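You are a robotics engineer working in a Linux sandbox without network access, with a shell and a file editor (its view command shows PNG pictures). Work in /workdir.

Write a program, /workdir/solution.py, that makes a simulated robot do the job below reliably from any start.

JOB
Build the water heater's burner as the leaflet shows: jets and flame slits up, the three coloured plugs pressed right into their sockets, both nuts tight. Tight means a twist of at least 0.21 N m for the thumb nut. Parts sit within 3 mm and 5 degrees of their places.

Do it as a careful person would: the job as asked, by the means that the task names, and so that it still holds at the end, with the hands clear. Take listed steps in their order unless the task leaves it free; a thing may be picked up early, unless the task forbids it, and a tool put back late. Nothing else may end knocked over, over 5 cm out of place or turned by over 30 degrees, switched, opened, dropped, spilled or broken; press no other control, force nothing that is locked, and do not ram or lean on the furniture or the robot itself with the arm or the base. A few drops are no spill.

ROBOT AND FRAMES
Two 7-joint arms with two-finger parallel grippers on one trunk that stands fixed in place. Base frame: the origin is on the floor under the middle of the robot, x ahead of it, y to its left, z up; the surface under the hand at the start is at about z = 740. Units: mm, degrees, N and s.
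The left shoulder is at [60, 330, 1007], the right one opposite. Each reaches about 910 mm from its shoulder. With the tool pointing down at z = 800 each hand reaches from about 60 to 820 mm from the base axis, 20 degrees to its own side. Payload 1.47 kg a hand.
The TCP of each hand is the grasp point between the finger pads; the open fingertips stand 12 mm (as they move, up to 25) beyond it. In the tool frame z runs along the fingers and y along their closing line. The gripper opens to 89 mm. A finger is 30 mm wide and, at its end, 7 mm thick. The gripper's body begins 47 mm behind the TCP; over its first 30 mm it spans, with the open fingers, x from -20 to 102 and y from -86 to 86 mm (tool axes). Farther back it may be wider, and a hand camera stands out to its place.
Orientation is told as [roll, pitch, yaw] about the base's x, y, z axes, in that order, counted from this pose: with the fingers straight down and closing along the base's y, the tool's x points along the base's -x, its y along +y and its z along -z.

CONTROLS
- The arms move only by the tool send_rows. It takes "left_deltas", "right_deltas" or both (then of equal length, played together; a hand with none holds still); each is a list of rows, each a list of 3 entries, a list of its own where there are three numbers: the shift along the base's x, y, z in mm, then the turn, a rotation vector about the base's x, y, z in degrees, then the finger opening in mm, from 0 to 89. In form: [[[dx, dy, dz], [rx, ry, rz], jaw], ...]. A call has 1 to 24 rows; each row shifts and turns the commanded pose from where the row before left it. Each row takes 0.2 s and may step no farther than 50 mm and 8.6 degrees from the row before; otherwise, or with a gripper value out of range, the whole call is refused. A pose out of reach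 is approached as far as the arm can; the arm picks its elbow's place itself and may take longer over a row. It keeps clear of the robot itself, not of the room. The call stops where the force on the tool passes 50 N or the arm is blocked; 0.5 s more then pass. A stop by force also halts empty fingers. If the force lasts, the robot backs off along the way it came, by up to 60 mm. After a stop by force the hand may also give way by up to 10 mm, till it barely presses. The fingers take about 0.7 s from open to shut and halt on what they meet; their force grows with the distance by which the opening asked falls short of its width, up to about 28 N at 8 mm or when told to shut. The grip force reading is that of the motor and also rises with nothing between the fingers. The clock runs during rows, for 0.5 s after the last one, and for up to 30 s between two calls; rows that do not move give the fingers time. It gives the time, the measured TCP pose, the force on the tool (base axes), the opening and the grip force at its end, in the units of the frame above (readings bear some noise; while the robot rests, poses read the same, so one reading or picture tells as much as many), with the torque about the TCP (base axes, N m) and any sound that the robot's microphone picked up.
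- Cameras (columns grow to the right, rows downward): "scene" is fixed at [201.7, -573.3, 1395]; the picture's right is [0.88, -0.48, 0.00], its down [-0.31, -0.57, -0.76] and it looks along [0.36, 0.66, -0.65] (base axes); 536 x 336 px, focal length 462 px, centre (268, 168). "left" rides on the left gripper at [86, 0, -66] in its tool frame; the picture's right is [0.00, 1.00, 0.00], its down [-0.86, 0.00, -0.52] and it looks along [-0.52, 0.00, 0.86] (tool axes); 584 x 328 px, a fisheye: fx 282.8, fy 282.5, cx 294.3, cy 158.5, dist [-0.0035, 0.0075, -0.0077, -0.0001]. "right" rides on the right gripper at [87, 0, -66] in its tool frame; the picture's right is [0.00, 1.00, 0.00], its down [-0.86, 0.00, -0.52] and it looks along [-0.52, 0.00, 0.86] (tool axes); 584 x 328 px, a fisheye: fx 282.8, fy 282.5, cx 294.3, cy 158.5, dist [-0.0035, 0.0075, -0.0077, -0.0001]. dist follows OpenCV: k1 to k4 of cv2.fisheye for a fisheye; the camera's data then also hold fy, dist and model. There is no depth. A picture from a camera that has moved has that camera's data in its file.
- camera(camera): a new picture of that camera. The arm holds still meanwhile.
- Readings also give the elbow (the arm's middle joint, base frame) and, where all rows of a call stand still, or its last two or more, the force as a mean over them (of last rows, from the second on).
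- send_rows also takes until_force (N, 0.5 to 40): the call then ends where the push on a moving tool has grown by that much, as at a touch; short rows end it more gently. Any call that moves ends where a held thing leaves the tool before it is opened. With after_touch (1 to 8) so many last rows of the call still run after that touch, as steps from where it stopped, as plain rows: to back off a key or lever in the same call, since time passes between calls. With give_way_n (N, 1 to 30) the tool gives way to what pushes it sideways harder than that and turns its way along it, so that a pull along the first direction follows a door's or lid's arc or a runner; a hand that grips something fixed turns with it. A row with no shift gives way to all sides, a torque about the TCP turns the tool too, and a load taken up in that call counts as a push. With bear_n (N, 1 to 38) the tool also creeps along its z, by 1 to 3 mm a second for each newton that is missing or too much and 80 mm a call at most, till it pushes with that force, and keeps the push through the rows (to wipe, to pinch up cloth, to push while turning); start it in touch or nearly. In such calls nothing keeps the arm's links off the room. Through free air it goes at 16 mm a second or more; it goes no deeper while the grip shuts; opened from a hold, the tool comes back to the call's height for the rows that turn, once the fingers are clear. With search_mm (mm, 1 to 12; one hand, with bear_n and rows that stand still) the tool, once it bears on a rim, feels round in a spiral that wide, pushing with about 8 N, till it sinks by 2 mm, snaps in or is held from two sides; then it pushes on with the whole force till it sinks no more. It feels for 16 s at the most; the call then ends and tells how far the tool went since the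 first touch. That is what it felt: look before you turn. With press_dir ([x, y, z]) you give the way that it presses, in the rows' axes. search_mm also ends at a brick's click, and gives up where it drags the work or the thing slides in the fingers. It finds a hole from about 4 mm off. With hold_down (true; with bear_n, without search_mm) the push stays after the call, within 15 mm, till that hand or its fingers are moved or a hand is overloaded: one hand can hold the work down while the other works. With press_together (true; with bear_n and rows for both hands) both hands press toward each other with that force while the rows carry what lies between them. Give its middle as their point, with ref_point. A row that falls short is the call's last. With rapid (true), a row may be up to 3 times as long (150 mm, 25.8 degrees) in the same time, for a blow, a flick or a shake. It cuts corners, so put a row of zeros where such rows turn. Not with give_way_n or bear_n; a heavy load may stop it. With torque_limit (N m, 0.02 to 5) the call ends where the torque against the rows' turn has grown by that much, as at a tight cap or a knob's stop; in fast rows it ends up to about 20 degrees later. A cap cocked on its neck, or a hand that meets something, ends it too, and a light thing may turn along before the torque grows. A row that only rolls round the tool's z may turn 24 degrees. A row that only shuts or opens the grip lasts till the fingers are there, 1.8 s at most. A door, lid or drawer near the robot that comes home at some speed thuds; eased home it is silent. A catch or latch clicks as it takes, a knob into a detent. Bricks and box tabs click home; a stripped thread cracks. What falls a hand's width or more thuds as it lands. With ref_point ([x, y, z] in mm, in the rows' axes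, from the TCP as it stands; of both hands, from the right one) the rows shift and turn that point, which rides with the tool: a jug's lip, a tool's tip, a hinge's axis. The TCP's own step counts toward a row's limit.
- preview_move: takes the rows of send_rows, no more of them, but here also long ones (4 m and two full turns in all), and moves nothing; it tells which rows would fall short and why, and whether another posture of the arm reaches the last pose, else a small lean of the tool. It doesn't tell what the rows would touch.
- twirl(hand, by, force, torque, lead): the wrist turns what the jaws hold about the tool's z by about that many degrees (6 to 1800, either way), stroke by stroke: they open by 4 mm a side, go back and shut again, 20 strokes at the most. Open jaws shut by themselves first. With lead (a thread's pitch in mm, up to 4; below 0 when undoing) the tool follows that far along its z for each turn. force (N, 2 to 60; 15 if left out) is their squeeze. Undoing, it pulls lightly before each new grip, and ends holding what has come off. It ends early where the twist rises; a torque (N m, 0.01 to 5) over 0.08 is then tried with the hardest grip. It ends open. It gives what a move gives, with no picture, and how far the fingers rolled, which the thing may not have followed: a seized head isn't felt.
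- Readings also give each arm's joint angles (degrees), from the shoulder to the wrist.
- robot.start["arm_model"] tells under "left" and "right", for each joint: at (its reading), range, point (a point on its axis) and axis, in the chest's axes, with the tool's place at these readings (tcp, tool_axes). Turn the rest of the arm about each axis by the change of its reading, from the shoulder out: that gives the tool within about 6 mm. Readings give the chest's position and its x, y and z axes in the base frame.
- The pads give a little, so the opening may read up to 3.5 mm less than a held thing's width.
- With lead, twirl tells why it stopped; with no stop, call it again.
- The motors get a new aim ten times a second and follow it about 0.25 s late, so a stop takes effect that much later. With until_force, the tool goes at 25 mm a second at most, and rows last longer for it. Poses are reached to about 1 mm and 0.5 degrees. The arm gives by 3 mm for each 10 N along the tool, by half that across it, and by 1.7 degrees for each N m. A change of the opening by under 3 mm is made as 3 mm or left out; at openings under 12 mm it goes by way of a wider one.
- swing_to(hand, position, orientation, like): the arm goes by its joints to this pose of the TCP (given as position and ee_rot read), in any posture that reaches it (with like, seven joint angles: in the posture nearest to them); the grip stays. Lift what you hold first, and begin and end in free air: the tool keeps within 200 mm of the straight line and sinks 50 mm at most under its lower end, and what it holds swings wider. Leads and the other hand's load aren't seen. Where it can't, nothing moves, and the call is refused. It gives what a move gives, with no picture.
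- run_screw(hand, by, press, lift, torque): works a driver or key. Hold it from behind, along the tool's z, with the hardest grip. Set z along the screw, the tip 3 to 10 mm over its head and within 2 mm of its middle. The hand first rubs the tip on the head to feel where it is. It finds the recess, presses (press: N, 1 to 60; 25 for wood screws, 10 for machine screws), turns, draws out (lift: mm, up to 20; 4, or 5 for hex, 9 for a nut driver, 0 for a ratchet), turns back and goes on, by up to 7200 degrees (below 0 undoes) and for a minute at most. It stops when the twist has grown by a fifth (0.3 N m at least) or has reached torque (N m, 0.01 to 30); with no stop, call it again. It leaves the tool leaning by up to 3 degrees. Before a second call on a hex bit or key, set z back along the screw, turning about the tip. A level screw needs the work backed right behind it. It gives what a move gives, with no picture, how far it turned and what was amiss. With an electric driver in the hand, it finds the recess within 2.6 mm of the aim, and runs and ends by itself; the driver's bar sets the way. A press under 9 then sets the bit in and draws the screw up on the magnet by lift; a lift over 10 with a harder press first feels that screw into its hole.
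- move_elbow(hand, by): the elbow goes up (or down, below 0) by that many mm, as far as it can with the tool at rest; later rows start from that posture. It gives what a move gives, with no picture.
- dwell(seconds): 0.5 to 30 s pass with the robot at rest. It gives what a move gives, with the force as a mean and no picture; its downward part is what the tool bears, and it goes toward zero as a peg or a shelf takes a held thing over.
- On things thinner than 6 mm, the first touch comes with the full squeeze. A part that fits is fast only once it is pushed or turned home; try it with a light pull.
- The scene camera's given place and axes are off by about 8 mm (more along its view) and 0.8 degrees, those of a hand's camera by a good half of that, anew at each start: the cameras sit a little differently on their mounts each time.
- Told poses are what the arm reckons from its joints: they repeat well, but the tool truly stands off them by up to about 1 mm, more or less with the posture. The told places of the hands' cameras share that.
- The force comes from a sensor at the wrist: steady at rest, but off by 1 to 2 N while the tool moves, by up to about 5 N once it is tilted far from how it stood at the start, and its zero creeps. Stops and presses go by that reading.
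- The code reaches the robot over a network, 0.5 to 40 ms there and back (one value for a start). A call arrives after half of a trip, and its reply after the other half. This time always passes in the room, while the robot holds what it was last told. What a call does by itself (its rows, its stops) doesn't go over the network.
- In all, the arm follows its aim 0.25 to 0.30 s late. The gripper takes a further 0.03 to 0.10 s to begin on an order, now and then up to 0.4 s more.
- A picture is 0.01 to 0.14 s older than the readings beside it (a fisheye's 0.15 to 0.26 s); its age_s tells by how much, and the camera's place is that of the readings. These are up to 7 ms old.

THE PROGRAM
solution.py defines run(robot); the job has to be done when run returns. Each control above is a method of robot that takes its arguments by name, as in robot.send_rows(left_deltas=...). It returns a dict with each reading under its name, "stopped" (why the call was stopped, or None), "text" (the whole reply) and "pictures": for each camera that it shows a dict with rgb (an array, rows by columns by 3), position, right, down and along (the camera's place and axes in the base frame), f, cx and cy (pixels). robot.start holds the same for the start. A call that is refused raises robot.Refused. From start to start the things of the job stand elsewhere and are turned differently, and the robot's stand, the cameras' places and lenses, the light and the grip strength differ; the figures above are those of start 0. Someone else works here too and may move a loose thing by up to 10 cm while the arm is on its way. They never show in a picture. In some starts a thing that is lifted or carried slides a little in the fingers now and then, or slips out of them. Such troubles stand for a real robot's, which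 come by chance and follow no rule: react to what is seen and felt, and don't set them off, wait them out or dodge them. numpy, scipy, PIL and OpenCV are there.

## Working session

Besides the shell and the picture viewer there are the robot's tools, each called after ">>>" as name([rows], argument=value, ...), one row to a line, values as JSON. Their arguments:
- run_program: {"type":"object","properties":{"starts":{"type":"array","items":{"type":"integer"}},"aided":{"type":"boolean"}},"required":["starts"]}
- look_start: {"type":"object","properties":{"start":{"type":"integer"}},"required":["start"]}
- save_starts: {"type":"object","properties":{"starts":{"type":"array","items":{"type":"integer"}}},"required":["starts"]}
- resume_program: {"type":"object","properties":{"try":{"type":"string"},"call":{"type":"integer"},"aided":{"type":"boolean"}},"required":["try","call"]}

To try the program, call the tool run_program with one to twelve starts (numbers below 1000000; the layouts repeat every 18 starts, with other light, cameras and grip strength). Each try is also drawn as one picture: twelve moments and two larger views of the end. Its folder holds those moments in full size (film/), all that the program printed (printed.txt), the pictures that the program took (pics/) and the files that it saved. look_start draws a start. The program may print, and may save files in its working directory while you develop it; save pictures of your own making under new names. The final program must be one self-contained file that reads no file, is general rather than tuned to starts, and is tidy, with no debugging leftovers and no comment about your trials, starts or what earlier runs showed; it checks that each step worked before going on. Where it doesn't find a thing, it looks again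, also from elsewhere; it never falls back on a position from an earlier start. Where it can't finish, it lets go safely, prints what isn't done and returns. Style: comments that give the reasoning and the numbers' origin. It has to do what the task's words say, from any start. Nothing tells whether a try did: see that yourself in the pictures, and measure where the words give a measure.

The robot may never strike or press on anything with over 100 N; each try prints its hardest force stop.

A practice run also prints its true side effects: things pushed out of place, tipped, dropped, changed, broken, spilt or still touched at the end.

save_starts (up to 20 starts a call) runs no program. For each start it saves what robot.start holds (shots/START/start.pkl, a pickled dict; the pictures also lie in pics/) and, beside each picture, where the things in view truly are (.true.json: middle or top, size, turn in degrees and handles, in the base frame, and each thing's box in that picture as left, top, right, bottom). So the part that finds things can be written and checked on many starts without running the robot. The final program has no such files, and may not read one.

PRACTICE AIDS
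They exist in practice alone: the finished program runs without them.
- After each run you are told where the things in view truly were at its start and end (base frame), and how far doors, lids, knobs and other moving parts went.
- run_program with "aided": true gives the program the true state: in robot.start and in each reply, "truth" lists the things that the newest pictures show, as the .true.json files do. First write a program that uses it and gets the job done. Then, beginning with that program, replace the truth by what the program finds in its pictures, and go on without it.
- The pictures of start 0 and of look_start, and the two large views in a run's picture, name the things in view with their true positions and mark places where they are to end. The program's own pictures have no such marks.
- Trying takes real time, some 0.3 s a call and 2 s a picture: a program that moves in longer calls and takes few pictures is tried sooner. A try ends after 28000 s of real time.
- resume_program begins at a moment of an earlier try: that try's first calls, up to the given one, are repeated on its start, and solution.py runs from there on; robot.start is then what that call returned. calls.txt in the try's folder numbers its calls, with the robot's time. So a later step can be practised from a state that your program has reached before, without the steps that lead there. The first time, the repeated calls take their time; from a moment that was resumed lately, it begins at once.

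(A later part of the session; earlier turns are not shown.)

```bash
cd /workdir; cat src/h_job.py
```

```text
# ---------------------------------------------------------------------------------------------
# The job.
# ---------------------------------------------------------------------------------------------


class Step:
    """A part's place in the frame's axes, and the turns about it that are as good. `entry` is how high
    above it a part that misses comes to rest; one that sinks `sink` deeper has found its way in."""

    def __init__(self, name, kind, place, yaws, entry, sink):
        self.name, self.kind, self.entry, self.sink = name, kind, entry, sink
        self.places = [place @ turn(2, yaw) for yaw in yaws]

    def holds(self, pose):
        """Whether a part at a pose in the frame's axes has found its way in."""
        off = apply(pose - self.places[0], self.kind.shape.middle)
        return norm(off[:2]) < 4 and off[2] < self.entry - self.sink and pose[2, 2] > 0.99


# In the leaflet's order. The manifold meets its cradle's rim first, and a bar the teeth of the combs.
# A plug sinks 6 mm or more before its fit begins, a nut 4.5 mm before its thread does.
STEPS = [Step("jet manifold", MANIFOLDS, shift(z=FLOOR), (0, 180), 12.4, 5.5),
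         *[Step(colour + " plug", PLUG_KINDS[colour], shift(x, SOCKET_Y, SOCKET_TOP), range(0, 360, 20), PIN, 4.2)
           for colour, (x, _) in SOCKETS.items()],
         *[Step(f"bar {n + 1}", BARS, shift(x, 0, SLOT_BOTTOM), (90, 270), 20.5, 9) for n, x in enumerate(SLOTS)],
         Step("clamp strap", STRAPS, shift(z=POST_TOP), (0, 180), STUD_TOP - POST_TOP, 9),
         *[Step(f"thumb nut {n + 1}", NUTS, shift(x, 0, POST_TOP + 9), range(0, 360, 45), STUD_TOP - POST_TOP - 9, 2.7)
           for n, x in enumerate((-STUD_X, STUD_X))]]
SURVEY = ((400, 390), (400, 220), (400, 50), (580, 50), (580, 220), (580, 390), (760, 390), (760, 220), (760, 50))
SURVEY_SHIFTS = ((0, 0), (-50, 60), (-20, -50))
PECKS = [(0, 0), *circle(0, 0, 0, 1.1, 6)[:, :2], (0, 0), *circle(0, 0, 0, 2.2, 12)[:, :2], (0, 0)]
SOLID = [FRAME, *(kind.shape for kind in PARTS)]
TRIES = 8
TUG = 6.0  # newtons: no part weighs over 2, and the frame would come up at about 13
SEEN = 0.35  # a shape that is there matches by 0.5 or more


def camera_at(x, y, z, yaw, pitch=31):
    """The tool's pose that puts its camera at a point; at 31 degrees of pitch it looks straight down."""
    return shift(x, y, z) @ turn(2, yaw) @ turn(1, pitch) @ DOWN @ shift(-86, 0, 66)


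def parked(side, loaded=False):
    """Where a hand waits; with a load it stays over the table."""
    x, y, z, yaw = (390, 220, 1010, -20) if loaded else (280, 520, 1100, 40)
    return shift(x, y * side, z) @ turn(2, 180 + yaw * side) @ DOWN


def above(tool):
    return shift(*lift_way(tool)) @ tool


class Stuck(Mishap):
    """A part cannot be got at."""


class Job:
    def __init__(self, robot):
        self.arms = {arm.side: arm for arm in (Arm(robot, "left"), Arm(robot, "right"))}
        self.things = []  # everything on the table
        self.frame = None
        self.built = {}  # the parts in the burner, with their poses in the frame's axes
        self.done = {}  # the steps that are done, with their parts
        self.part = None  # the part in work
        self.load = self.grasp = None  # the part in a hand, and how it was taken
        self.surveys = 0
        self.step = STEPS[0]  # debug
        self.misses = []  # hands and tool poses with which something has gone wrong

    def around(self, thing=None):
        """The things that stand about, but for one and for what is being carried."""
        return [other for other in self.things if other is not thing and other is not self.load]

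    def loose(self, kind):
        return [thing for thing in self.things if thing.kind is kind and thing not in self.built]

    def to_do(self):
        return [step for step in STEPS if step not in self.done]

    def in_burner(self, thing, margin=0):
        x, y, _ = apply(inv(self.frame.pose), thing.middle)
        return abs(x) < STUD_X + margin and abs(y) < 59 + margin

    # Moving ------------------------------------------------------------------------------------

    def move(self, arm, goal):
        """Takes a hand to a pose through free air; returns whether the arm could follow."""
        if max(gap(arm.tool, goal)) < 3:
            return True
        load = None if arm.held is None else apply(arm.held, self.load.shape.corners)
        way = plan_way(arm.tool, goal, arm.side, arm.jaw or arm.width, self.around(), load)
        if way is None:
            raise Mishap("there is no free way for the hand")
        if not arm.follow(way) and arm.stopped != "out of reach":
            raise Mishap(f"the hand was stopped on its way ({arm.stopped})")
        return max(gap(arm.tool, goal)) < 6

    def park(self, arm):
        """Draws an arm back and unwinds it."""
        goal = parked(arm.side, arm.held is not None)
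        if not self.move(arm, goal):
            raise Mishap("the arm cannot be drawn back")
        arm.unwind(goal)

    def retreat(self, arm):
        """Gets a hand out of whatever it has run into: it rises till there is a free way back."""
        for _ in range(5):
            try:
                return self.park(arm)
            except Mishap:
                arm.go(above(arm.tool), 10, until_force=15)
        arm.unwind(parked(arm.side, arm.held is not None))

    def travel(self, arm, goal, fresh=False):
        """Takes a hand to its work, with the other one out of the way and no joint at its end."""
        self.park(self.arms[-arm.side])
        # Past 90 degrees the shoulder is about to turn over, and would soon meet its end.
        if not self.move(arm, goal) or abs(arm.joints[[0, 2]]).max() > (90 if fresh else 165):
            self.park(arm)
            if not self.move(arm, goal):
                raise Mishap("the arm cannot reach its work")

    # Looking -----------------------------------------------------------------------------------

    def overview(self, arm):
        """Pictures of one half of the table, from above everything on it; each time from other places."""
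        arm.jaw, views = OPEN, []
        dx, dy = SURVEY_SHIFTS[self.surveys % len(SURVEY_SHIFTS)]
        for x, y in SURVEY:
            arm.go(camera_at(x + dx, (y + dy) * arm.side, 1150, 180))
            views.append(arm.look())
        arm.go(parked(arm.side))
        return views

    def burner(self):
        """The frame and the parts in it as one kind of thing; the bars give it a second outline, 86 mm up."""
        if not self.built:
            return FRAMES
        solids = FRAME.solids + [apply(place, solid) for thing, place in self.built.items() for solid in thing.shape.solids]
        return Kind("burner", Shape(solids, step=4.0), [*FRAMES.rests, (shift(), 86)], FRAMES.paint, FRAMES.yaws)

    def kept(self):
        """The things whose poses are better known than a survey would find them."""
        return [self.frame, *(thing for thing in self.things if thing.handled and thing is not self.part)]

    def survey(self):
        """Looks over the table, again if the frame is not to be seen, and takes stock. Returns the pictures."""
        burner = self.burner()
        for _ in SURVEY_SHIFTS:
            halves = {arm: self.overview(arm) for arm in self.arms.values()}
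            self.surveys += 1
            if self.frame is None:
                for own in halves.values():
                    place_camera(own)
                    balance_camera(own)
            views = sum(halves.values(), [])
            leaflets = find_leaflets(views)
            # Plugs hide much of the sockets' colours, so a weak find gets a hearing, and so does the last pose.
            guesses = [thing.pose for thing in find(burner, 1, views, leaflets, least=0.1) + [self.frame] if thing]
            fits = [fit(burner.shape, pose, nearest(views, pose, 5)) for pose in guesses]
            pose, match = max(fits, key=lambda result: result[1], default=(None, 0))
            print("   survey", len(guesses), self.frame and (pose - self.frame.pose)[:2, 3], round(match, 2))
            if match > SEEN:
                break
        else:
            raise Mishap("the burner's frame is not to be seen")
        if self.frame is None:
            self.things, self.frame = leaflets, Thing(FRAME, pose, FRAMES)
            for arm, own in halves.items():
                pose = self.calibrate(arm, own, pose)
        self.set_frame(pose)
        self.things = take_stock(views, [*leaflets, *self.kept()])
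        print("   stock", [(t.kind.name, t.pose[:3, 3].round().astype(int).tolist()) for t in self.things if t.kind is self.step.kind and t not in self.built])
        return views

    def look_round(self, arm, point, tool, yaws):
        """Pictures of a point from several sides, counted from its bearing. `tool` is the tool's pose from
        the point; where the arm cannot be there, it stays higher or nearer its shoulder."""
        arm.jaw, views = OPEN, []
        inward = (shoulder(arm.side) - point) * [1, 1, 0]
        ways = sorted(itertools.product(np.arange(0, 0.5, 0.05), range(0, 121, 30)), key=lambda way: 600 * way[0] + way[1])
        for yaw in heading(-inward) + np.array(yaws):
            for share, rise in ways:
                pose = shift(*point + share * inward + rise * UP) @ turn(2, yaw) @ tool
                if max(view_cost(shift(z=z) @ pose, arm.side, OPEN, self.things) for z in (0, 20)) < 4:
                    with contextlib.suppress(Mishap):
                        self.travel(arm, pose)
                        views.append(arm.look())
                    break
        self.retreat(arm)
        return views

    def calibrate(self, arm, overview, frame):
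        """A camera that is turned on its mount sees the frame elsewhere from each side; that tells
        the turn. Returns the frame's pose."""
        close = self.look_round(arm, frame[:3, 3], camera_at(0, 0, 310, 0, 20), (60, 180, 300))
        for widths in ((5, 4, 3, 2, 1.5), (2, 1.5, 1)):
            frame, _ = fit(FRAME, frame, close + nearest(overview, frame, 3), widths=widths, mount_doubt=(0, 0, 0, 0.5, 0.5, 0.5))
            place_camera(overview)
        return frame

    def begin(self):
        for arm in self.arms.values():
            arm.go(shift(z=max(0, 1060 - arm.tool[2, 3])) @ arm.tool)  # above the leaflets' tops
            arm.go(parked(arm.side))
        self.survey()

    def seek(self, step, views, untouched):
        """Finds the part in work, wherever it has fallen, and takes stock again. Whatever the survey has
        found of its kind, but for the `untouched` poses, may be that part in another rest, or nothing at all."""
        kind, part = FALLEN[step.kind], self.part
        doubtful = [t for t in self.loose(step.kind) if all(gap(t.pose, pose)[0] > 6 for pose in untouched)]
        known = [t for t in self.things if t.kind and t not in doubtful]
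        guesses = [t.pose for t in doubtful] + [part.pose, self.frame.pose @ step.places[0]]
        best, belief = None, 0.0
        for pose in likely_falls(kind, views, known, part.middle, guesses):
            point = apply(pose, kind.shape.middle)
            close = self.look_round(self.arms[1 if point[1] > 0 else -1], point, shift(-60, 0, 110) @ DOWN, (45, 135, 225, 315))
            seen = jolted(kind, pose, close + nearest(views, pose, 2), beside(pose, known))
            print("   seek", point, apply(seen[0], kind.shape.middle), round(np.degrees(np.arccos(seen[0][2, 2]))), round(seen[1], 2))
            best, belief = max((best, belief), seen, key=lambda result: result[1])
            if belief > 0.45:  # a part in the open gets 0.4 to 0.7, one among others 0.3, and a look-alike less
                break
        known = [thing for thing in self.things if thing.kind is LEAFLETS] + self.kept()
        if belief > 0.25:
            part.pose = settled(kind, best, part.pose)
            self.things = take_stock(views, [*known, part])
        else:
            self.things = take_stock(views, known, [part])

    def look_again(self, step):
        """Takes stock after a mishap. A part that has been handled, or is missing, may lie any way up."""
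        untouched = [thing.pose for thing in self.loose(step.kind) if thing is not self.part]
        views = self.survey()
        if not (self.part and self.part.handled):
            if sum(thing.kind is step.kind for thing in self.things) == PARTS[step.kind]:
                self.part = None
                return
            self.part = Thing(step.kind.shape, (self.part or self.frame).pose, step.kind)
            self.part.handled = True
        self.seek(step, views, untouched)

    def set_frame(self, seen):
        """The frame carries along the parts in it."""
        self.frame.pose = shift(*seen[:2, 3], TABLE) @ turn(2, heading(seen[:, 0]))
        for thing, place in self.built.items():
            thing.pose = self.frame.pose @ place

    def check_frame(self, view):
        """Finds the frame and returns its pose as the camera sees it:
        height and tilt are left free, which takes up the errors of arm and camera."""
        hiding = [*self.built, *([self.load] if self.load else [])]
        seen, match = fit(FRAME, self.frame.pose, [view], (2, 2, 1.5, 0.3, 0.3, 1), others=hiding, widths=(5, 3, 2, 1.3, 1, 1))
        if match < SEEN:
            raise Mishap("the frame is not where it was")
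        self.set_frame(seen)
        return seen

    def check_load(self, arm, view):
        """Sees to it that the part is still in the fingers, and fits it with the hand's own camera. The
        pads hold it square, but it may have slid along them; a plug is tilted, so that can be any way."""
        if not self.still_holds(arm):
            raise Mishap("the part has slipped out of the fingers")
        thing, taken = self.load, arm.tool @ arm.taken
        pads = shift(*apply(arm.tool, [0, 0, 15])) @ turn(2, heading(arm.tool[:3, 1]) - 90)
        pads = pads @ turn(0, np.degrees(np.arcsin(arm.tool[2, 1])))
        doubt = (1.5 if thing.kind.name in SOCKETS else 0.7, 0.3, 1.5, 0.2, 0.5, 0.3)
        thing.pose, match = fit(thing.shape, taken, [view], doubt, pads, widths=(4, 3, 2, 1.3, 1, 1))
        print("   held", (inv(pads) @ thing.pose @ inv(taken) @ pads)[:3, 3], round(match, 2))
        arm.held = inv(arm.tool) @ thing.pose

    # Handling ----------------------------------------------------------------------------------

    def pick(self, arm, thing, grasp):
        """Finds a part again from close by, and grips it."""
        tool = thing.pose @ grasp.tool
        roomy = [opening for opening in grasp.opening + np.array([0, 3, 9, 15])
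                 if opening <= OPEN and clearance(tool, arm.side, opening, self.around(thing), lift_way(tool))[0] > 4]
        arm.jaw = max(roomy, default=grasp.opening)
        # The camera sees a grasp edge-on, so it also looks from one side.
        sides = [(shift(z=z) @ above(tool) @ shift(y=y), 2 - abs(y) / 40 - z / 90) for y in (55, -55, 30, -30) for z in (45, 20)]
< truncated lines 284-291 >
... 1), round(match, 2))
        if match < 0.2:
            raise Mishap("the part is not where it was")
        thing.pose, self.grasp = pose, grasp
        self.take(arm, thing, pose @ grasp.tool, inv(grasp.held), grasp.width)

    def take(self, arm, thing, tool, held, width):
        """Comes down to a pose and grips. `held` is where the part then is in the tool's axes."""
        opening = arm.jaw
        arm.go(shift(*0.6 * lift_way(tool)) @ tool)
        arm.go(tool, 3, until_force=5)
        if gap(arm.tool, tool)[0] > 4:
            raise Mishap("the fingers met something on their way down")
        arm.grip(0)
        if not -4 < arm.width - width < 3:  # the pads give by up to 3.5 mm
            arm.grip(opening)
            raise Mishap("the fingers did not close on the part")
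        self.load, arm.held, arm.taken, thing.handled = thing, held, held, True

    def lift(self, arm):
        """Lifts the part in the fingers; a nut as high as the studs may have to be run off one first."""
        if self.load.kind is NUTS and self.load.pose[2, 3] > TABLE + POST_TOP:
            self.unscrew(arm)
        if not arm.go(above(arm.tool), 5, until_force=TUG):
            raise Mishap(f"the part did not come up ({arm.stopped})")
        self.check_load(arm, arm.look())

    def release(self, arm):
        arm.press(0)
        self.load.pose = arm.tool @ arm.held
        arm.grip(min(arm.width + 8, OPEN))
        self.load = arm.held = None
        arm.go(above(arm.tool), 15)

    def lay_down(self, arm, spot):
        """Sets the part in the fingers down at a pose, allowing for how it has slid."""
        thing, tool = self.load, spot @ self.grasp.laid
        self.travel(arm, above(tool))
        self.check_load(arm, arm.look())
        tool = shift(*apply(tool @ (inv(self.grasp.held) - arm.held), thing.shape.middle)[:2]) @ tool
        tool = shift(z=TABLE - apply(tool @ arm.held, thing.shape.corners)[:, 2].min()) @ tool
        if arm.go(shift(z=6) @ tool, 4, until_force=5):
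            arm.go(shift(z=-3) @ tool, 1.5, until_force=3)
        if not self.still_holds(arm):
            raise Mishap("the part has slipped out of the fingers")
        if arm.tool[2, 3] > tool[2, 3] + 12:  # more than it can have slid
            raise Mishap("something lies where the part was to be laid down")
        self.release(arm)
        thing.pose = spot

    def put_aside(self, arm):
        """Lays down the part in the fingers, wherever there is room."""
        spots = free_spots(self.load, STAGES[self.load.kind][self.grasp.stage], self.around())
        handy = (spot for spot in spots if stance_cost(spot @ self.grasp.laid, arm.side, arm.width + 8, self.around()) < 4)
        for spot in itertools.islice(handy, 0, 30, 10):
            with contextlib.suppress(Mishap):
                return self.lay_down(arm, spot)
            if not self.still_holds(arm):
                return
        raise Mishap("there is nowhere to lay the part down")

    def still_holds(self, arm):
        """Whether the part is still in the fingers: they are told to shut, so without it they close.
        A move ends where a part slips out, so the hand is then over the place where it fell."""
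        if arm.held is not None:
            arm.rest(3)
            if arm.width < 1:
                self.load.pose, self.fallen = arm.tool @ arm.held, True
                self.load = arm.held = None
        return arm.held is not None

    def snap_home(self, arm, home):
        """Pushes a plug harder and harder till it snaps; push fits take up to 30 N. A plug that jams or
        slides in the fingers stands straight again once it is let go, and is then gripped anew."""
        for _ in range(3):
            for force in (14, 22, 30, 38):
                arm.press(force)
                if "snap" in arm.heard:
                    return
            arm.press(0)
            arm.grip(arm.width + 8)
            arm.go(shift(z=5) @ home)
            arm.grip(0)
        raise Mishap("the plug did not snap home")

    def tighten(self, arm):
        """Runs a nut down its stud. One twirl gives a good two turns, and the thread takes six."""
        arm.press(0)
        turned, tight = 0, False
        while not tight and turned < 12 * 360:
            more, tight = arm.twirl(1800)
            turned += max(more, 360 * (not tight))
        print("   turned", turned, tight)
        if tight and turned > 4 * 360:
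            return
        if tight:  # it has jammed on the way
            self.unscrew(arm)
        arm.grip(0)
        raise Mishap("the nut did not run down its stud")

    def unscrew(self, arm):
        """Turns a nut back till it has come off; the twirl then ends with the fingers on it."""
        wrist = arm.joints[6]
        for _ in range(6):
            arm.twirl(-1800)
            if arm.width < 30:
                break
        arm.grip(0)
        if arm.go(shift(z=15) @ arm.tool, 3, until_force=TUG):
            arm.roll_to(wrist)

    def insert(self, arm, step, place):
        """Brings the part in the fingers over its place, with frame and part in the same picture, and
        lowers it till it is in. Where it meets a rim it feels for the way in, peck by peck.
        Returns the pose in which the tool would have it right home."""
        frame = self.frame.pose

        def tool_at(height):
            return shift(z=height) @ frame @ place @ inv(arm.held)

        def height():
            return (arm.tool @ arm.held - frame @ place)[2, 3]

        # It arrives clear of the studs if the arm reaches that high, as the frame may have been moved.
        clear = STUD_TOP + 25 - apply(place, self.load.shape.corners)[:, 2].min()
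        levels = np.linspace(max(clear, step.entry + 40), step.entry + 30, 6)
        self.travel(arm, tool_at(min(levels, key=lambda level: view_cost(tool_at(level), arm.side, arm.width, []) - level / 10)))
        for level in (step.entry + 8, step.entry + 3):
            view = arm.look()
            self.check_load(arm, view)
            frame = self.check_frame(view)
            if not arm.go(tool_at(level), 5, until_force=10):
                raise Mishap(f"the hand was stopped above the burner ({arm.stopped})")
        rim = step.entry
        for offset in PECKS:
            arm.settle(shift(*offset) @ tool_at(step.entry + 3))
            arm.go(shift(z=-3 - height()) @ arm.tool, 1.5, until_force=7)
            print("   touch", round(height(), 1))
            if not self.still_holds(arm):
                break
            if height() < rim - step.sink:
                return shift(z=-height()) @ arm.tool
            rim = max(rim, min(height(), step.entry + 3))
            arm.go(shift(z=3) @ arm.tool)
        raise Mishap("the part did not find its way in")

    def sits(self, arm, thing, place):
        """Whether a part is seen in its place. Seen from above, its height is twice as doubtful as the rest."""
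        view = arm.look()
        goal = self.check_frame(view) @ place
        pose, match = fit(thing.shape, goal, [view], (2, 2, 3, 2, 2, 2), others=[self.frame, *self.built], widths=(5, 3, 2, 1.3, 1, 1))
        print("   confirm", (pose - goal)[:3, 3], rotvec(pose @ inv(goal)), round(match, 2))
        return match > SEEN and norm((pose - goal)[:3, 3] / [3, 3, 7]) < 1 and gap(pose, goal)[1] < 3.5

    def seat(self, arm, step, place, home):
        """Makes fast a part that has found its way in. A plug is heard to snap and a nut is felt to come
        tight; the other parts just lie there, so they are looked at, and taken out again if they lie badly."""
        thing = self.load
        wrist = arm.joints[6]
        if step.kind is NUTS:
            self.tighten(arm)
            self.release(arm)
            arm.roll_to(wrist)
        elif step.kind.name in SOCKETS:
            self.snap_home(arm, home)
            self.release(arm)
        else:
            arm.press(8)
            arm.press(0)
            grip = arm.tool, arm.held, arm.width
            self.release(arm)
            if not self.sits(arm, thing, place):
                self.take(arm, thing, *grip)
                raise Mishap("the part does not sit in its place")
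        self.built[thing], self.done[step] = place, thing
        thing.pose = self.frame.pose @ place

    def choose(self, step):
        """Chooses the part in work and returns its plan. No other goes in while one lies astray in the burner."""
        loose = sorted(self.loose(step.kind), key=lambda t: (t is not self.part, not self.in_burner(t), abs(t.pose[1, 3])))
        if not loose or self.part not in (None, loose[0]):
            raise Stuck("the part is not to be seen")
        targets, self.part = [self.frame.pose @ place for place in step.places], loose[0]
        for thing in loose[:1] if self.in_burner(self.part) else loose:
            plan = plan_move(thing, targets, self.around(thing), self.misses)
            if plan:
                self.part = thing
                return plan
        raise Stuck("there is no way to take the part")

    def install(self, step):
        """Takes a part to its place, if need be by way of spots where it is turned or can be gripped better."""
        for _ in range(5):
            side, grasp, pose, final = self.choose(step)
            thing, arm, place = self.part, self.arms[side], inv(self.frame.pose) @ pose
            print("   plan", "LR"[side < 0], grasp.width, grasp.stage, final, round(norm(lean_and_yaw(thing.pose @ grasp.tool)[0])))
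            there = final and step.holds(inv(self.frame.pose) @ thing.pose)  # it has fallen into its place
            if there and step.kind in (MANIFOLDS, BARS, STRAPS):
                thing.pose = shift(z=(pose - thing.pose)[2, 3]) @ thing.pose
            self.misses.append((side, thing.pose @ grasp.tool))  # till it has worked
            self.pick(arm, thing, grasp)
            arm.heard = ""
            if there:
                return self.seat(arm, step, place, shift(z=(pose - thing.pose)[2, 3]) @ arm.tool)
            self.lift(arm)
            self.misses[-1] = (side, pose @ grasp.laid)
            if final:
                return self.seat(arm, step, place, self.insert(arm, step, place))
            self.lay_down(arm, pose)
            self.misses.pop()
        raise Mishap("the part could not be laid handily")

    # Mishaps -----------------------------------------------------------------------------------

    def take_out(self):
        """Takes the part in work out of the burner and lays it on the table."""
        thing = self.part
        if thing not in self.things:
            raise Stuck("the part is not to be seen")
        if self.in_burner(thing, 10):
            picks = ways_to_take(thing, self.around(thing), self.misses)
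            if not picks:
                raise Stuck("there is no way to take the part")
            _, side, grasp, _ = picks[0]
            print("   out", thing.kind.name, "LR"[side < 0], grasp.width, grasp.stage, round(norm(lean_and_yaw(thing.pose @ grasp.tool)[0])))
            self.misses.append((side, thing.pose @ grasp.tool))
            self.pick(self.arms[side], thing, grasp)
            self.lift(self.arms[side])
            self.put_aside(self.arms[side])

    def drag(self, thing):
        """Draws a part into the open. The pads grip better than the table does, and 8 N is four times a part's weight."""
        plan = plan_drag(thing, self.around(thing))
        print("   drag", plan and plan[2])
        if plan:
            side, tool, way = plan
            arm = self.arms[side]
            arm.grip(0)
            self.travel(arm, above(tool), fresh=True)
            arm.go(shift(z=-8) @ tool, 3, until_force=3)
            if arm.stopped and arm.tool[2, 3] < tool[2, 3] + 8:
                arm.go(shift(*way) @ arm.tool, 4, bear_n=8, press_dir=[0, 0, -1])
                thing.pose, thing.handled = shift(*way) @ thing.pose, True
            arm.go(above(arm.tool), 15)
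            self.park(arm)

    def make_room(self):
        """Helps a part that cannot be got at. If it is in the burner, or was lost within a hand's width of it,
        whatever covers the floor there comes out, the manifold only when that was not enough."""
        part, seen = self.part, self.part in self.things
        covers = ([step for step in reversed(self.done) if step.kind in (NUTS, STRAPS, BARS)]
                  or [step for step in self.done if step.kind is MANIFOLDS])
        if covers and self.in_burner(part, 0 if seen else 100):
            for step in covers:
                cover = self.done.pop(step)
                del self.built[cover]
                with contextlib.suppress(Stuck):
                    self.complete(step, cover)
            self.part = part
        elif seen:
            with contextlib.suppress(Mishap):
                self.drag(part)

    def free_hands(self):
        """Empties both hands and parks them. A part that is stuck is left where it is."""
        for arm in self.arms.values():
            if self.still_holds(arm):
                arm.press(0)
                if arm.go(above(arm.tool), 5, until_force=TUG) or arm.stopped == "out of reach":
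                    self.put_aside(arm)
                elif self.still_holds(arm):
                    self.release(arm)
            self.retreat(arm)

    def complete(self, step, cover=None):
        """Does a step, or undoes it by taking out its part, the `cover`. After a mishap it clears up, takes stock anew
        and tries again. A part that has had to be dug out waits on the table till its step is due again."""
        self.misses, self.part, stuck = [], cover, 0
        for tries_left in range(TRIES)[::-1]:
            self.step = step  # debug
            try:
                return self.take_out() if cover or step is not self.to_do()[0] else self.install(step)
            except Mishap as mishap:
                print(f"{step.name}: {mishap}")
                stuck += isinstance(mishap, Stuck)
                if not tries_left or cover and stuck > 1:
                    raise
                cornered = isinstance(mishap, Stuck) and stuck > 1  # a second look has not helped
            self.free_hands()
            if cornered:
                self.make_room()
            self.look_again(step)

    def build(self):
        self.begin()
        for _ in range(4 * len(STEPS)):  # steps that were undone come again
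            if self.to_do():
                print("   \n" + self.to_do()[0].name)
                self.complete(self.to_do()[0])


def run(robot):
    job = Job(robot)
    try:
        job.build()
    except Mishap as mishap:
        print(f"Stopped: {mishap}.")
    try:
        job.free_hands()
    except Mishap as mishap:
        print(f"The hands are not clear: {mishap}.")
    print("Not done: " + ", ".join(step.name for step in job.to_do()) if job.to_do() else "The burner is built.")
```

```bash
cd /workdir; sed -n 278,294p src/h_job.py; cat src/a_geom.py src/b_parts.py src/c_view.py
```

```text
        tool = thing.pose @ grasp.tool
        roomy = [opening for opening in grasp.opening + np.array([0, 3, 9, 15])
                 if opening <= OPEN and clearance(tool, arm.side, opening, self.around(thing), lift_way(tool))[0] > 4]
        arm.jaw = max(roomy, default=grasp.opening)
        # The camera sees a grasp edge-on, so it also looks from one side.
        sides = [(shift(z=z) @ above(tool) @ shift(y=y), 2 - abs(y) / 40 - z / 90) for y in (55, -55, 30, -30) for z in (45, 20)]
        aside, _ = min([(above(tool), 5), *sides], key=lambda option: option[1] + view_cost(option[0], arm.side, arm.jaw, self.around()))
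        views = []
        for pose in (aside, above(tool)):
            self.travel(arm, pose, fresh=not views)
            views.append(arm.look())
        near = [t for t in self.around(thing) if t.shape in SOLID and gap(t.pose, thing.pose)[0] < 150]
        pose, match = look_closely(thing, views, near, tool[:3, 1])
        print("   pick", (pose - thing.pose)[:3, 3], round(gap(pose, thing.pose)[1], 1), round(match, 2))
        if match < 0.2:
            raise Mishap("the part is not where it was")
        thing.pose, self.grasp = pose, grasp
import contextlib
import copy
import itertools

import cv2
import numpy as np
from scipy.ndimage import map_coordinates
from scipy.optimize import approx_fprime, least_squares
from scipy.spatial import ConvexHull
from scipy.spatial.transform import Rotation
from scipy.stats import qmc

# ---------------------------------------------------------------------------------------------
# Poses. A pose is a 4 x 4 matrix; lengths are in mm, angles in degrees.
# ---------------------------------------------------------------------------------------------

TABLE = 740.0  # height of the work top, from the task
UP = np.array([0.0, 0.0, 1.0])
DOWN = np.diag([-1.0, 1.0, -1.0, 1.0])  # the tool at zero roll, pitch and yaw


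def turn(axis, angle):
    """The pose (or stack of poses) of a turn about x, y or z (0, 1, 2)."""
    angle = np.radians(angle)
    i, j = (axis + 1) % 3, (axis + 2) % 3
    pose = np.tile(np.eye(4), np.shape(angle) + (1, 1))
    pose[..., i, i] = pose[..., j, j] = np.cos(angle)
    pose[..., j, i], pose[..., i, j] = np.sin(angle), -np.sin(angle)
    return pose


def shift(x=0.0, y=0.0, z=0.0):
    pose = np.eye(4)
    pose[:3, 3] = x, y, z
    return pose


def nudge(six):
    """The pose of a shift and a rotation vector."""
    pose = shift(*six[:3])
    pose[:3, :3] = Rotation.from_rotvec(six[3:], degrees=True).as_matrix()
    return pose


def rotvec(pose):
    return Rotation.from_matrix(pose[:3, :3]).as_rotvec(degrees=True)


def inv(pose):
    return np.linalg.inv(pose)


def apply(pose, points):
    return np.asarray(points, float) @ pose[:3, :3].T + pose[:3, 3]


def norm(vectors):
    return np.linalg.norm(vectors, axis=-1)


def heading(vector):
    return np.degrees(np.arctan2(vector[1], vector[0]))


def gap(a, b):
    """Distance and angle between two poses."""
    return norm(a[:3, 3] - b[:3, 3]), norm(rotvec(inv(a) @ b))


# ---------------------------------------------------------------------------------------------
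# Shapes: unions of convex solids, with sample points along their edges.
# ---------------------------------------------------------------------------------------------


def box(xs, ys, zs):
    return np.array(list(itertools.product(xs, ys, zs)), float)


def circle(x, y, z, radius, sides=20):
    a = np.arange(sides) * 2 * np.pi / sides
    return np.c_[x + radius * np.cos(a), y + radius * np.sin(a), np.full(sides, z)]


def hole(x, y, z, radius):
    return circle(x, y, z, radius, 12), UP


def rod(x, y, z0, z1, r0, r1=None):
    """An upright cylinder or cone."""
    return np.r_[circle(x, y, z0, r0), circle(x, y, z1, r1 or r0)]


class Shape:
    """Solids are corner lists; marks are closed outlines on faces, each with the way that its face looks."""

    def __init__(self, solids, marks=(), step=3.0):
        self.solids = solids
        planes, edges = [], []
        for index, corners in enumerate(solids):
            hull = ConvexHull(corners)
            planes.append(np.unique(hull.equations.round(5) + 0.0, axis=0))
            for face, others in enumerate(hull.neighbors):
                for k, other in enumerate(others):
                    n1, n2 = hull.equations[[face, other], :3]
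                    if face < other and n1 @ n2 < 0.999:
                        a, b = corners[np.delete(hull.simplices[face], k)]
                        edges.append((a, b, n1, n2, n1 @ n2 < 0.8, index))
        for outline, normal in marks:
            edges += [(a, b, normal, normal, True, -1) for a, b in zip(outline, np.roll(outline, 1, 0))]
        self.planes = np.concatenate(planes)
        self.first = np.cumsum([0] + [len(p) for p in planes[:-1]])
        rows = []
        for a, b, n1, n2, sharp, index in edges:
            count = max(1, round(norm(b - a) / step))
            rows += [np.r_[a + (b - a) * (i + 0.5) / count, (b - a) / norm(b - a), n1, n2, sharp, index,
                           norm(b - a) / count] for i in range(count)]
        rows = np.array(rows)
        # Where two solids join there is no edge to be seen.
        rows = rows[((self.outside(rows[:, :3]) < 0.05).sum(1) < 2) | (rows[:, 13] < 0)]
        self.points, self.tangents, self.n1, self.n2 = (rows[:, i:i + 3] for i in (0, 3, 6, 9))
        self.sharp, self.solid, self.lengths = rows[:, 12] > 0, rows[:, 13].astype(int), rows[:, 14]
        self.corners = np.concatenate(solids)
        self.middle = (self.corners.min(0) + self.corners.max(0)) / 2
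        self.first_corner = np.cumsum([0] + [len(corners) for corners in solids[:-1]])
        normals = self.planes[:, :3].round(1) * np.sign(self.planes[:, :3] @ [0.9, 0.31, 0.1])[:, None]
        self.axes = np.unique(normals + 0.0, axis=0)

    def outside(self, points):
        """About how far each point is outside each solid; inside, that is below zero."""
        return np.maximum.reduceat(points @ self.planes[:, :3].T + self.planes[:, 3], self.first, 1)

    def hides(self, points, eye):
        """Which of the points the shape hides from the eye (all in the shape's own axes)."""
        height = points @ self.planes[:, :3].T + self.planes[:, 3]
        rate = (eye - points) @ self.planes[:, :3].T + 1e-9
        at = -height / rate
        enter = np.maximum.reduceat(np.where(rate < 0, at, 0), self.first, 1)
        leave = np.minimum.reduceat(np.where(rate > 0, at, 1), self.first, 1)
        return (np.maximum(enter, 0) < np.minimum(leave, 1)).any(1)

    def shown(self, eye):
        """Indices of the edge samples that the eye sees: outlines and sharp creases."""
        one = np.sum((eye - self.points) * self.n1, 1) > 0
        two = np.sum((eye - self.points) * self.n2, 1) > 0
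        seen = np.flatnonzero((one != two) | (one & two & self.sharp))
        lifted = self.points[seen] + 0.2 * (self.n1[seen] + self.n2[seen])
        return seen[~self.hides(lifted, eye)]


# ---------------------------------------------------------------------------------------------
# The parts, as measured in close pictures. Each has its origin in the middle of its underside.
# ---------------------------------------------------------------------------------------------

SLOTS = (-75, -45, -15, 15, 45, 75)  # along the frame's x, from the white socket's side
SOCKETS = {"white": (-40, 3.9), "blue": (0, 5.2), "red": (40, 3.6)}  # x and the hole's radius
SOCKET_Y, SOCKET_TOP = -79.0, 51.8
STUD_X, STUD_TOP, POST_TOP = 112.8, 106.4, 86.7
FLOOR, SLOT_BOTTOM = 3.2, 31.6


def frame_shape():
    solids = [box((-125.1, 125.1), (-58.6, 58.6), (0, FLOOR)), box((-55.6, 55.6), (-94, -58.9), (0, 33.6))]
    cuts = [-97.7] + [x + side * 6.4 for x in SLOTS for side in (-1, 1)] + [97.7]
    for s in (-1, 1):
        wall, comb = (s * 55.6, s * 58.9), (s * 38.4, s * 41.7)
        solids += [np.r_[box((-97.7, 97.7), wall, (FLOOR, 42.9)), box((-97.7, 97.7), (s * 57.2, wall[1]), (48.1,))],
                   box((-97.7, 97.7), comb, (FLOOR, SLOT_BOTTOM)),
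                   box((s * 105.4, s * 120.9), (-11.6, 11.6), (FLOOR, POST_TOP)),
                   rod(s * STUD_X, 0, POST_TOP, STUD_TOP, 3),
                   box((s * 95.6, s * 97.5), (-9.5, 9.5), (FLOOR, 15.6))]
        solids += [box((s * 72, s * 97.5), (t * 9.5, t * 11.4), (FLOOR, 15.6)) for t in (-1, 1)]
        for a, b in zip(cuts[::2], cuts[1::2]):  # the combs' teeth, chamfered toward the slots
            tip = a + 2.8 * (a > -97), b - 2.8 * (b < 97)
            solids.append(np.r_[box((a, b), comb, (SLOT_BOTTOM, 46.6)), box(tip, comb, (52.1,))])
    solids += [rod(x, SOCKET_Y, 33.6, SOCKET_TOP, 10.7) for x, _ in SOCKETS.values()]
    return Shape(solids, [hole(x, SOCKET_Y, SOCKET_TOP, bore) for x, bore in SOCKETS.values()], 4.0)


def plug_shape(pin, root, point):
    """A plug's origin is where its body meets its pin; z runs toward the long tip."""
    shape = Shape([rod(0, 0, -PIN, 0, pin), np.r_[rod(0, 0, 0, 20.5, BODY), circle(0, 0, 23.2, 4.9)],
                   rod(0, 0, 23.2, 45.3, root, point)], step=2.0)
    if point < 1.5:  # a thin, shiny wire shows its highlights rather than its edges
        shape.lengths[shape.solid == 2] *= 0.25
    return shape


PIN, BODY = 14.5, 7.5  # a plug's pin's length and its body's radius
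FRAME = frame_shape()
MANIFOLD = Shape([box((-94.8, 94.8), (-8.9, 8.9), (0, 18))] + [rod(x, 0, 18, 26.2, 3.9, 1.3) for x in SLOTS])
BAR = Shape([np.r_[box((-54.7, 54.7), (-5.9, 5.9), (6, 54.6)), box((-50.2, 50.2), (-5.9, 5.9), (0,))]])
# Each side of a bar bears a bead like a Y that opens toward the slits: it tells which way up a fallen bar is.
BEAD = np.array([(1, 0, 5), (1, 0, 28.4), (30, 0, 41.8), (48, 0, 43.2), (48, 0, 45.2), (30, 0, 43.8), (0.1, 0, 30.2)])
BEADED_BAR = Shape(BAR.solids, [(np.r_[BEAD, BEAD[::-1] * (-1, 1, 1)] + (0, 5.9 * s, 0), np.array([0, s, 0])) for s in (-1, 1)])
STRAP = Shape([box((-125, 125), (-11, 11), (0, 8.7))], [hole(s * STUD_X, 0, 8.7, 3.5) for s in (-1, 1)])
NUT = Shape([rod(0, 0, 4.2, 14, 13.9), rod(0, 0, 0, 4.2, 7)], [hole(0, 0, 14, 2.9), (circle(0, 0, 0, 3.4, 12), -UP)])
PLUGS = {"white": plug_shape(3.8, 1.1, 1.1), "blue": plug_shape(4.8, 3.4, 4.6), "red": plug_shape(3.1, 2.9, 2.0)}
# A leaflet is a board that leans back from its foot; a stand fills the space behind it.
BOARD = Shape([np.r_[box((-210.5, 210.5), (0, 2), (1,)), box((-210.5, 210.5), (150, 152), (267,))]], step=8.0)
LEAFLET = Shape([np.r_[BOARD.corners, box((-210.5, 210.5), (195,), (0,))]], step=100.0)


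def fingertip(opening):
    """How far the fingers end beyond the TCP: they swing on links 55 mm long."""
    return np.sqrt(55 ** 2 - ((opening - 19) / 2) ** 2) - 29.7


def finger_solids(opening, grow=0.0):
    """In tool axes, for each finger: its pad, its thicker back, its heel, and the knuckle that drives it."""
    tip, half = fingertip(opening), opening / 2
    outlines = ((15, ((half - grow, tip), (half + 7, tip), (half + 7, tip - 45), (half - grow, tip - 45))),
                (15, ((half + 3, tip - 14), (half + 13, tip - 14), (half + 13, tip - 75), (half + 3, tip - 75))),
                (12, ((half + 13, tip - 43), (half + 26, tip - 56), (half + 26, tip - 75), (half + 13, tip - 75))),
                (7, ((half + 26, tip - 56), (51 + 0.78 * half, -37 - 0.72 * half), (52, -90), (half, tip - 75))))
    return [np.array([(x, s * (y + grow * (y > half)), z + grow) for y, z in outline for x in (-wide - grow, wide + grow)])
            for s in (-1, 1) for wide, outline in outlines]


# Straight stretches of the outline that the open fingers show to their own camera, in tool axes.
FINGER_OUTLINE = np.concatenate([np.linspace(a, b, 12) * (1, s, 1) for s in (-1, 1) for a, b in (
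    ((12, 55.0, -20), (12, 55.0, -2)), ((12, 48.5, 13.1), (12, 53.0, 13.1)),
    ((10, 45.4, 11.8), (-12, 45.4, 11.8)), ((-16, 45.4, 8), (-16, 45.4, -20)))])


# ---------------------------------------------------------------------------------------------
# Pictures, and fitting shapes to their edges.
# ---------------------------------------------------------------------------------------------


def sample(image, pixels):
    """Bilinear look-up for a 2-D array of pixel places."""
    pixels = pixels.astype(np.float32)
    return cv2.remap(image, pixels[..., 0], pixels[..., 1], cv2.INTER_LINEAR)


class Camera:
    """What is learned of a hand camera, for all its pictures."""

    def __init__(self):
        self.mount = np.zeros(6)  # corrects its told place: a shift and a turn about the TCP, in tool axes
        self.table = np.ones(3)  # the table's colour as it sees it


class View:
    """A picture of a hand camera."""

    def __init__(self, picture, camera, tool, opening):
        self.camera, self.mount, self.tool, self.opening = camera, camera.mount, tool, opening
        self.told = np.eye(4)
        self.told[:3] = np.array([picture[k] for k in ("right", "down", "along", "position")]).T
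        self.focal = np.array([picture["f"], picture["fy"]])
        self.centre = np.array([picture["cx"], picture["cy"]])
        self.dist = np.asarray(picture["dist"], float)
        self.rgb = picture["rgb"]
        self.size = np.array(self.rgb.shape[1::-1])
        # The square root evens out the contrast between the dark frame and the light parts.
        self.tone = cv2.GaussianBlur(np.sqrt(self.rgb.astype(np.float32) / 255), (0, 0), 0.6)
        self.free = self.clear_of_fingers()

    @property
    def pose(self):
        return self.tool @ nudge(self.mount) @ inv(self.tool) @ self.told

    def lens(self, local):
        """Pixels of points given in the camera's axes (OpenCV's fisheye model)."""
        radius = np.hypot(local[..., 0], local[..., 1]) + 1e-9
        angle = np.arctan2(radius, local[..., 2])
        bent = angle * np.polyval(np.r_[self.dist[::-1], 1], np.minimum(angle, 1.3) ** 2)
        return local[..., :2] * (bent / radius)[..., None] * self.focal + self.centre

    def project(self, points):
        return self.lens(apply(inv(self.pose), points))

    def outline(self, solid, pose):
        """The pixel outline of a convex solid; its sides bend in the fisheye, so they are subdivided."""
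        between = np.linspace(solid[:, None], solid[None], 5).reshape(-1, 3)
        return cv2.convexHull(self.project(apply(pose, between)).round().astype(np.int32))

    def clear_of_fingers(self):
        """Mask of the pixels that show the room: inside the lens's image circle and beside the fingers."""
        pixels = np.stack(np.meshgrid(*map(np.arange, self.size)), -1)
        mask = (norm((pixels - self.centre) / self.focal) < 1.0).astype(np.uint8)
        for solid in finger_solids(self.opening, 1.5 if self.mount.any() else 8.0):
            cv2.fillConvexPoly(mask, self.outline(solid, self.tool), 0)
        return cv2.erode(mask, np.ones((5, 5), np.uint8), borderValue=0) > 0

    def covers(self, pixels):
        column, row = np.moveaxis(np.clip(pixels.round(), 0, self.size - 1).astype(int), -1, 0)
        return self.free[row, column]

    def tint(self, rgb):
        """Red over green, blue over green and lightness, as logarithms and relative to the table."""
        red, green, blue = np.moveaxis(np.log((rgb + 2.0) / self.camera.table), -1, 0)
        return np.stack([red - green, blue - green, (red + green + blue) / 3], -1)


class Edges:
    """The edges of a shape that one view should show, and where it really shows them."""

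    STEP = 0.025  # a change of tone per pixel that is about three times the cameras' grain

    def __init__(self, view, shape, pose, others, width):
        eye = view.pose[:3, 3]
        index = shape.shown(apply(inv(pose), eye))
        index = index[view.covers(view.project(apply(pose, shape.points[index])))]
        for other in others:
            back = inv(other.pose)
            index = index[~other.shape.hides(apply(back @ pose, shape.points[index]), apply(back, eye))]
        self.index, points = index, shape.points[index]
        seen = inv(view.pose) @ pose
        local = apply(seen, points)
        self.pixels = view.lens(local)
        rates = np.stack([view.lens(local + 0.1 * axis) - self.pixels for axis in np.eye(3)], -1) / 0.1
        along = np.einsum("nij,nj->ni", rates, shape.tangents[index] @ seen[:3, :3].T)
        # An edge seen from afar or end-on has fewer pixels of its own than it has samples.
        self.weight = np.minimum(norm(along) * shape.lengths[index] / 3, 1.0)
        along /= norm(along)[:, None] + 1e-9
        across = along[:, ::-1] * [1, -1]
        # How each sample moves across its edge as the shape or the camera shifts and turns.
        slope = np.einsum("ni,nij->nj", across, rates)
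        own, in_tool = slope @ seen[:3, :3], slope @ (inv(view.pose) @ view.tool)[:3, :3]
        self.by_pose = np.c_[own, np.radians(np.cross(points, own))]
        self.by_mount = -np.c_[in_tool, np.radians(np.cross(apply(inv(view.tool) @ pose, points), in_tool))]
        self.offset = self.trust = np.zeros(0)
        if len(index):
            self.measure(view, along, across, width)

    def measure(self, view, along, across, width):
        """Offset and trust of the picture's best edge within about `width` pixels of each sample."""
        reach = np.ceil(2.5 * width) + 1
        steps = np.arange(-reach, reach + 0.1, 0.5)
        line = self.pixels[:, None] + steps[:, None] * across[:, None]
        tone = sum(sample(view.tone, line + k * along[:, None]) for k in (-1.2, 0, 1.2)) / 3
        change = norm(tone[:, 2:] - tone[:, :-2])
        left, mid, right, steps = change[:, :-2], change[:, 1:-1], change[:, 2:], steps[2:-2]
        trust = mid ** 2 / (mid ** 2 + self.STEP ** 2) * ((mid >= left) & (mid > right))
        best = np.argmax(trust * np.exp(-0.5 * (steps / width) ** 2), 1)
        at = np.arange(len(best)), best
        fine = 0.25 * (right[at] - left[at]) / (2 * mid[at] - left[at] - right[at] + 1e-9)
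        self.offset, self.trust = steps[best] + np.clip(fine, -0.25, 0.25), trust[at]


FLAT = (4, 4, 0, 0, 0, 4)  # the doubt in a first guess of a thing that lies on something level
FIXED = (0,) * 6


def fit(shape, pose, views, doubt=FLAT, axes=None, others=(), widths=(3, 2, 1.3, 0.9, 0.9), mount_doubt=FIXED):
    """Moves a shape till its edges lie on those of the pictures; returns its pose and the match (0 to 1).

    `doubt` is that of the first guess, along and about `axes` (a pose; the base's axes at the shape if
    left out). `others` may hide it. With `mount_doubt` the views are of one camera, whose
    correction is fitted too, in place."""
    local = inv(pose) @ (shift(*pose[:3, 3]) if axes is None else axes)
    turned, lever = local[:3, :3], np.radians(np.cross(local[:3, 3], local[:3, :3].T).T)
    basis = np.block([[turned, lever], [np.zeros((3, 3)), turned]]) * doubt
    total = np.zeros(12)
    for width in widths:
        edges = [Edges(view, shape, pose, others, width) for view in views]
        slopes = np.concatenate([np.c_[e.by_pose @ basis, e.by_mount * mount_doubt] for e in edges])
        offset, trust, weight = np.concatenate([[e.offset, e.trust, e.weight] for e in edges], 1)
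        step = np.zeros(12)
        for _ in range(6):
            pull = weight * trust / (width ** 2 + 4 * (offset - slopes @ step) ** 2)
            step = np.linalg.solve(slopes.T @ (slopes * pull[:, None]) + np.eye(12), slopes.T @ (pull * offset) - total)
        total += step
        pose = pose @ nudge(basis @ step[:6])
        views[0].mount += step[6:] * mount_doubt
    hits = weight * trust * np.exp(-((offset - slopes @ step) ** 2))
    return pose, hits.sum() / (weight.sum() + 5)


def place_camera(views):
    """Finds a camera's true place on its hand. Only the open fingers are dark in all its pictures."""
    view = views[0]
    light = np.sort([v.tone.mean(2) for v in views], 0)[-3:].mean(0)
    light = cv2.resize(light, None, fx=3, fy=3, interpolation=cv2.INTER_CUBIC)
    back, finger = np.percentile(light[600:, 400:1400], (60, 8))  # the fingers fill a fifth of this patch
    dark = (light < (back + finger) / 2).astype(np.uint8)
    depth = cv2.distanceTransform(dark, cv2.DIST_L2, 5) - cv2.distanceTransform(1 - dark, cv2.DIST_L2, 5)
    outline = apply(view.tool, FINGER_OUTLINE)

    def off_outline(place):
        view.mount[:3] = place
        pixels = np.clip(view.project(outline) * 3 + 1, 0, np.array(depth.shape[::-1]) - 1)
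        return map_coordinates(depth, pixels.T[::-1], order=1) / 3

    place = view.mount[:3].copy()
    for scale in (10, 3, 1):
        place = least_squares(off_outline, place, loss="cauchy", f_scale=scale,
                              jac=lambda at: approx_fprime(at, off_outline, 0.3)).x
    view.mount[:3] = place
    for view in views:
        view.free = view.clear_of_fingers()


def balance_camera(views):
    """Finds the table's colour: the commonest one in the middle of the pictures."""
    colours = np.concatenate([v.rgb[40:-40:6, 100:-100:6][v.free[40:-40:6, 100:-100:6]] for v in views]) + 2.0
    bluish = colours[:, 2] / colours[:, 0]  # the table is bluer than paper, wood and steel
    table = np.median(colours[bluish > np.median(bluish)], 0)
    for _ in range(5):
        ratio = np.log(colours / table)
        table = np.median(colours[(np.ptp(ratio, axis=1) < 0.1) & (abs(ratio[:, 1]) < 0.4)], 0)
    views[0].camera.table = table
```

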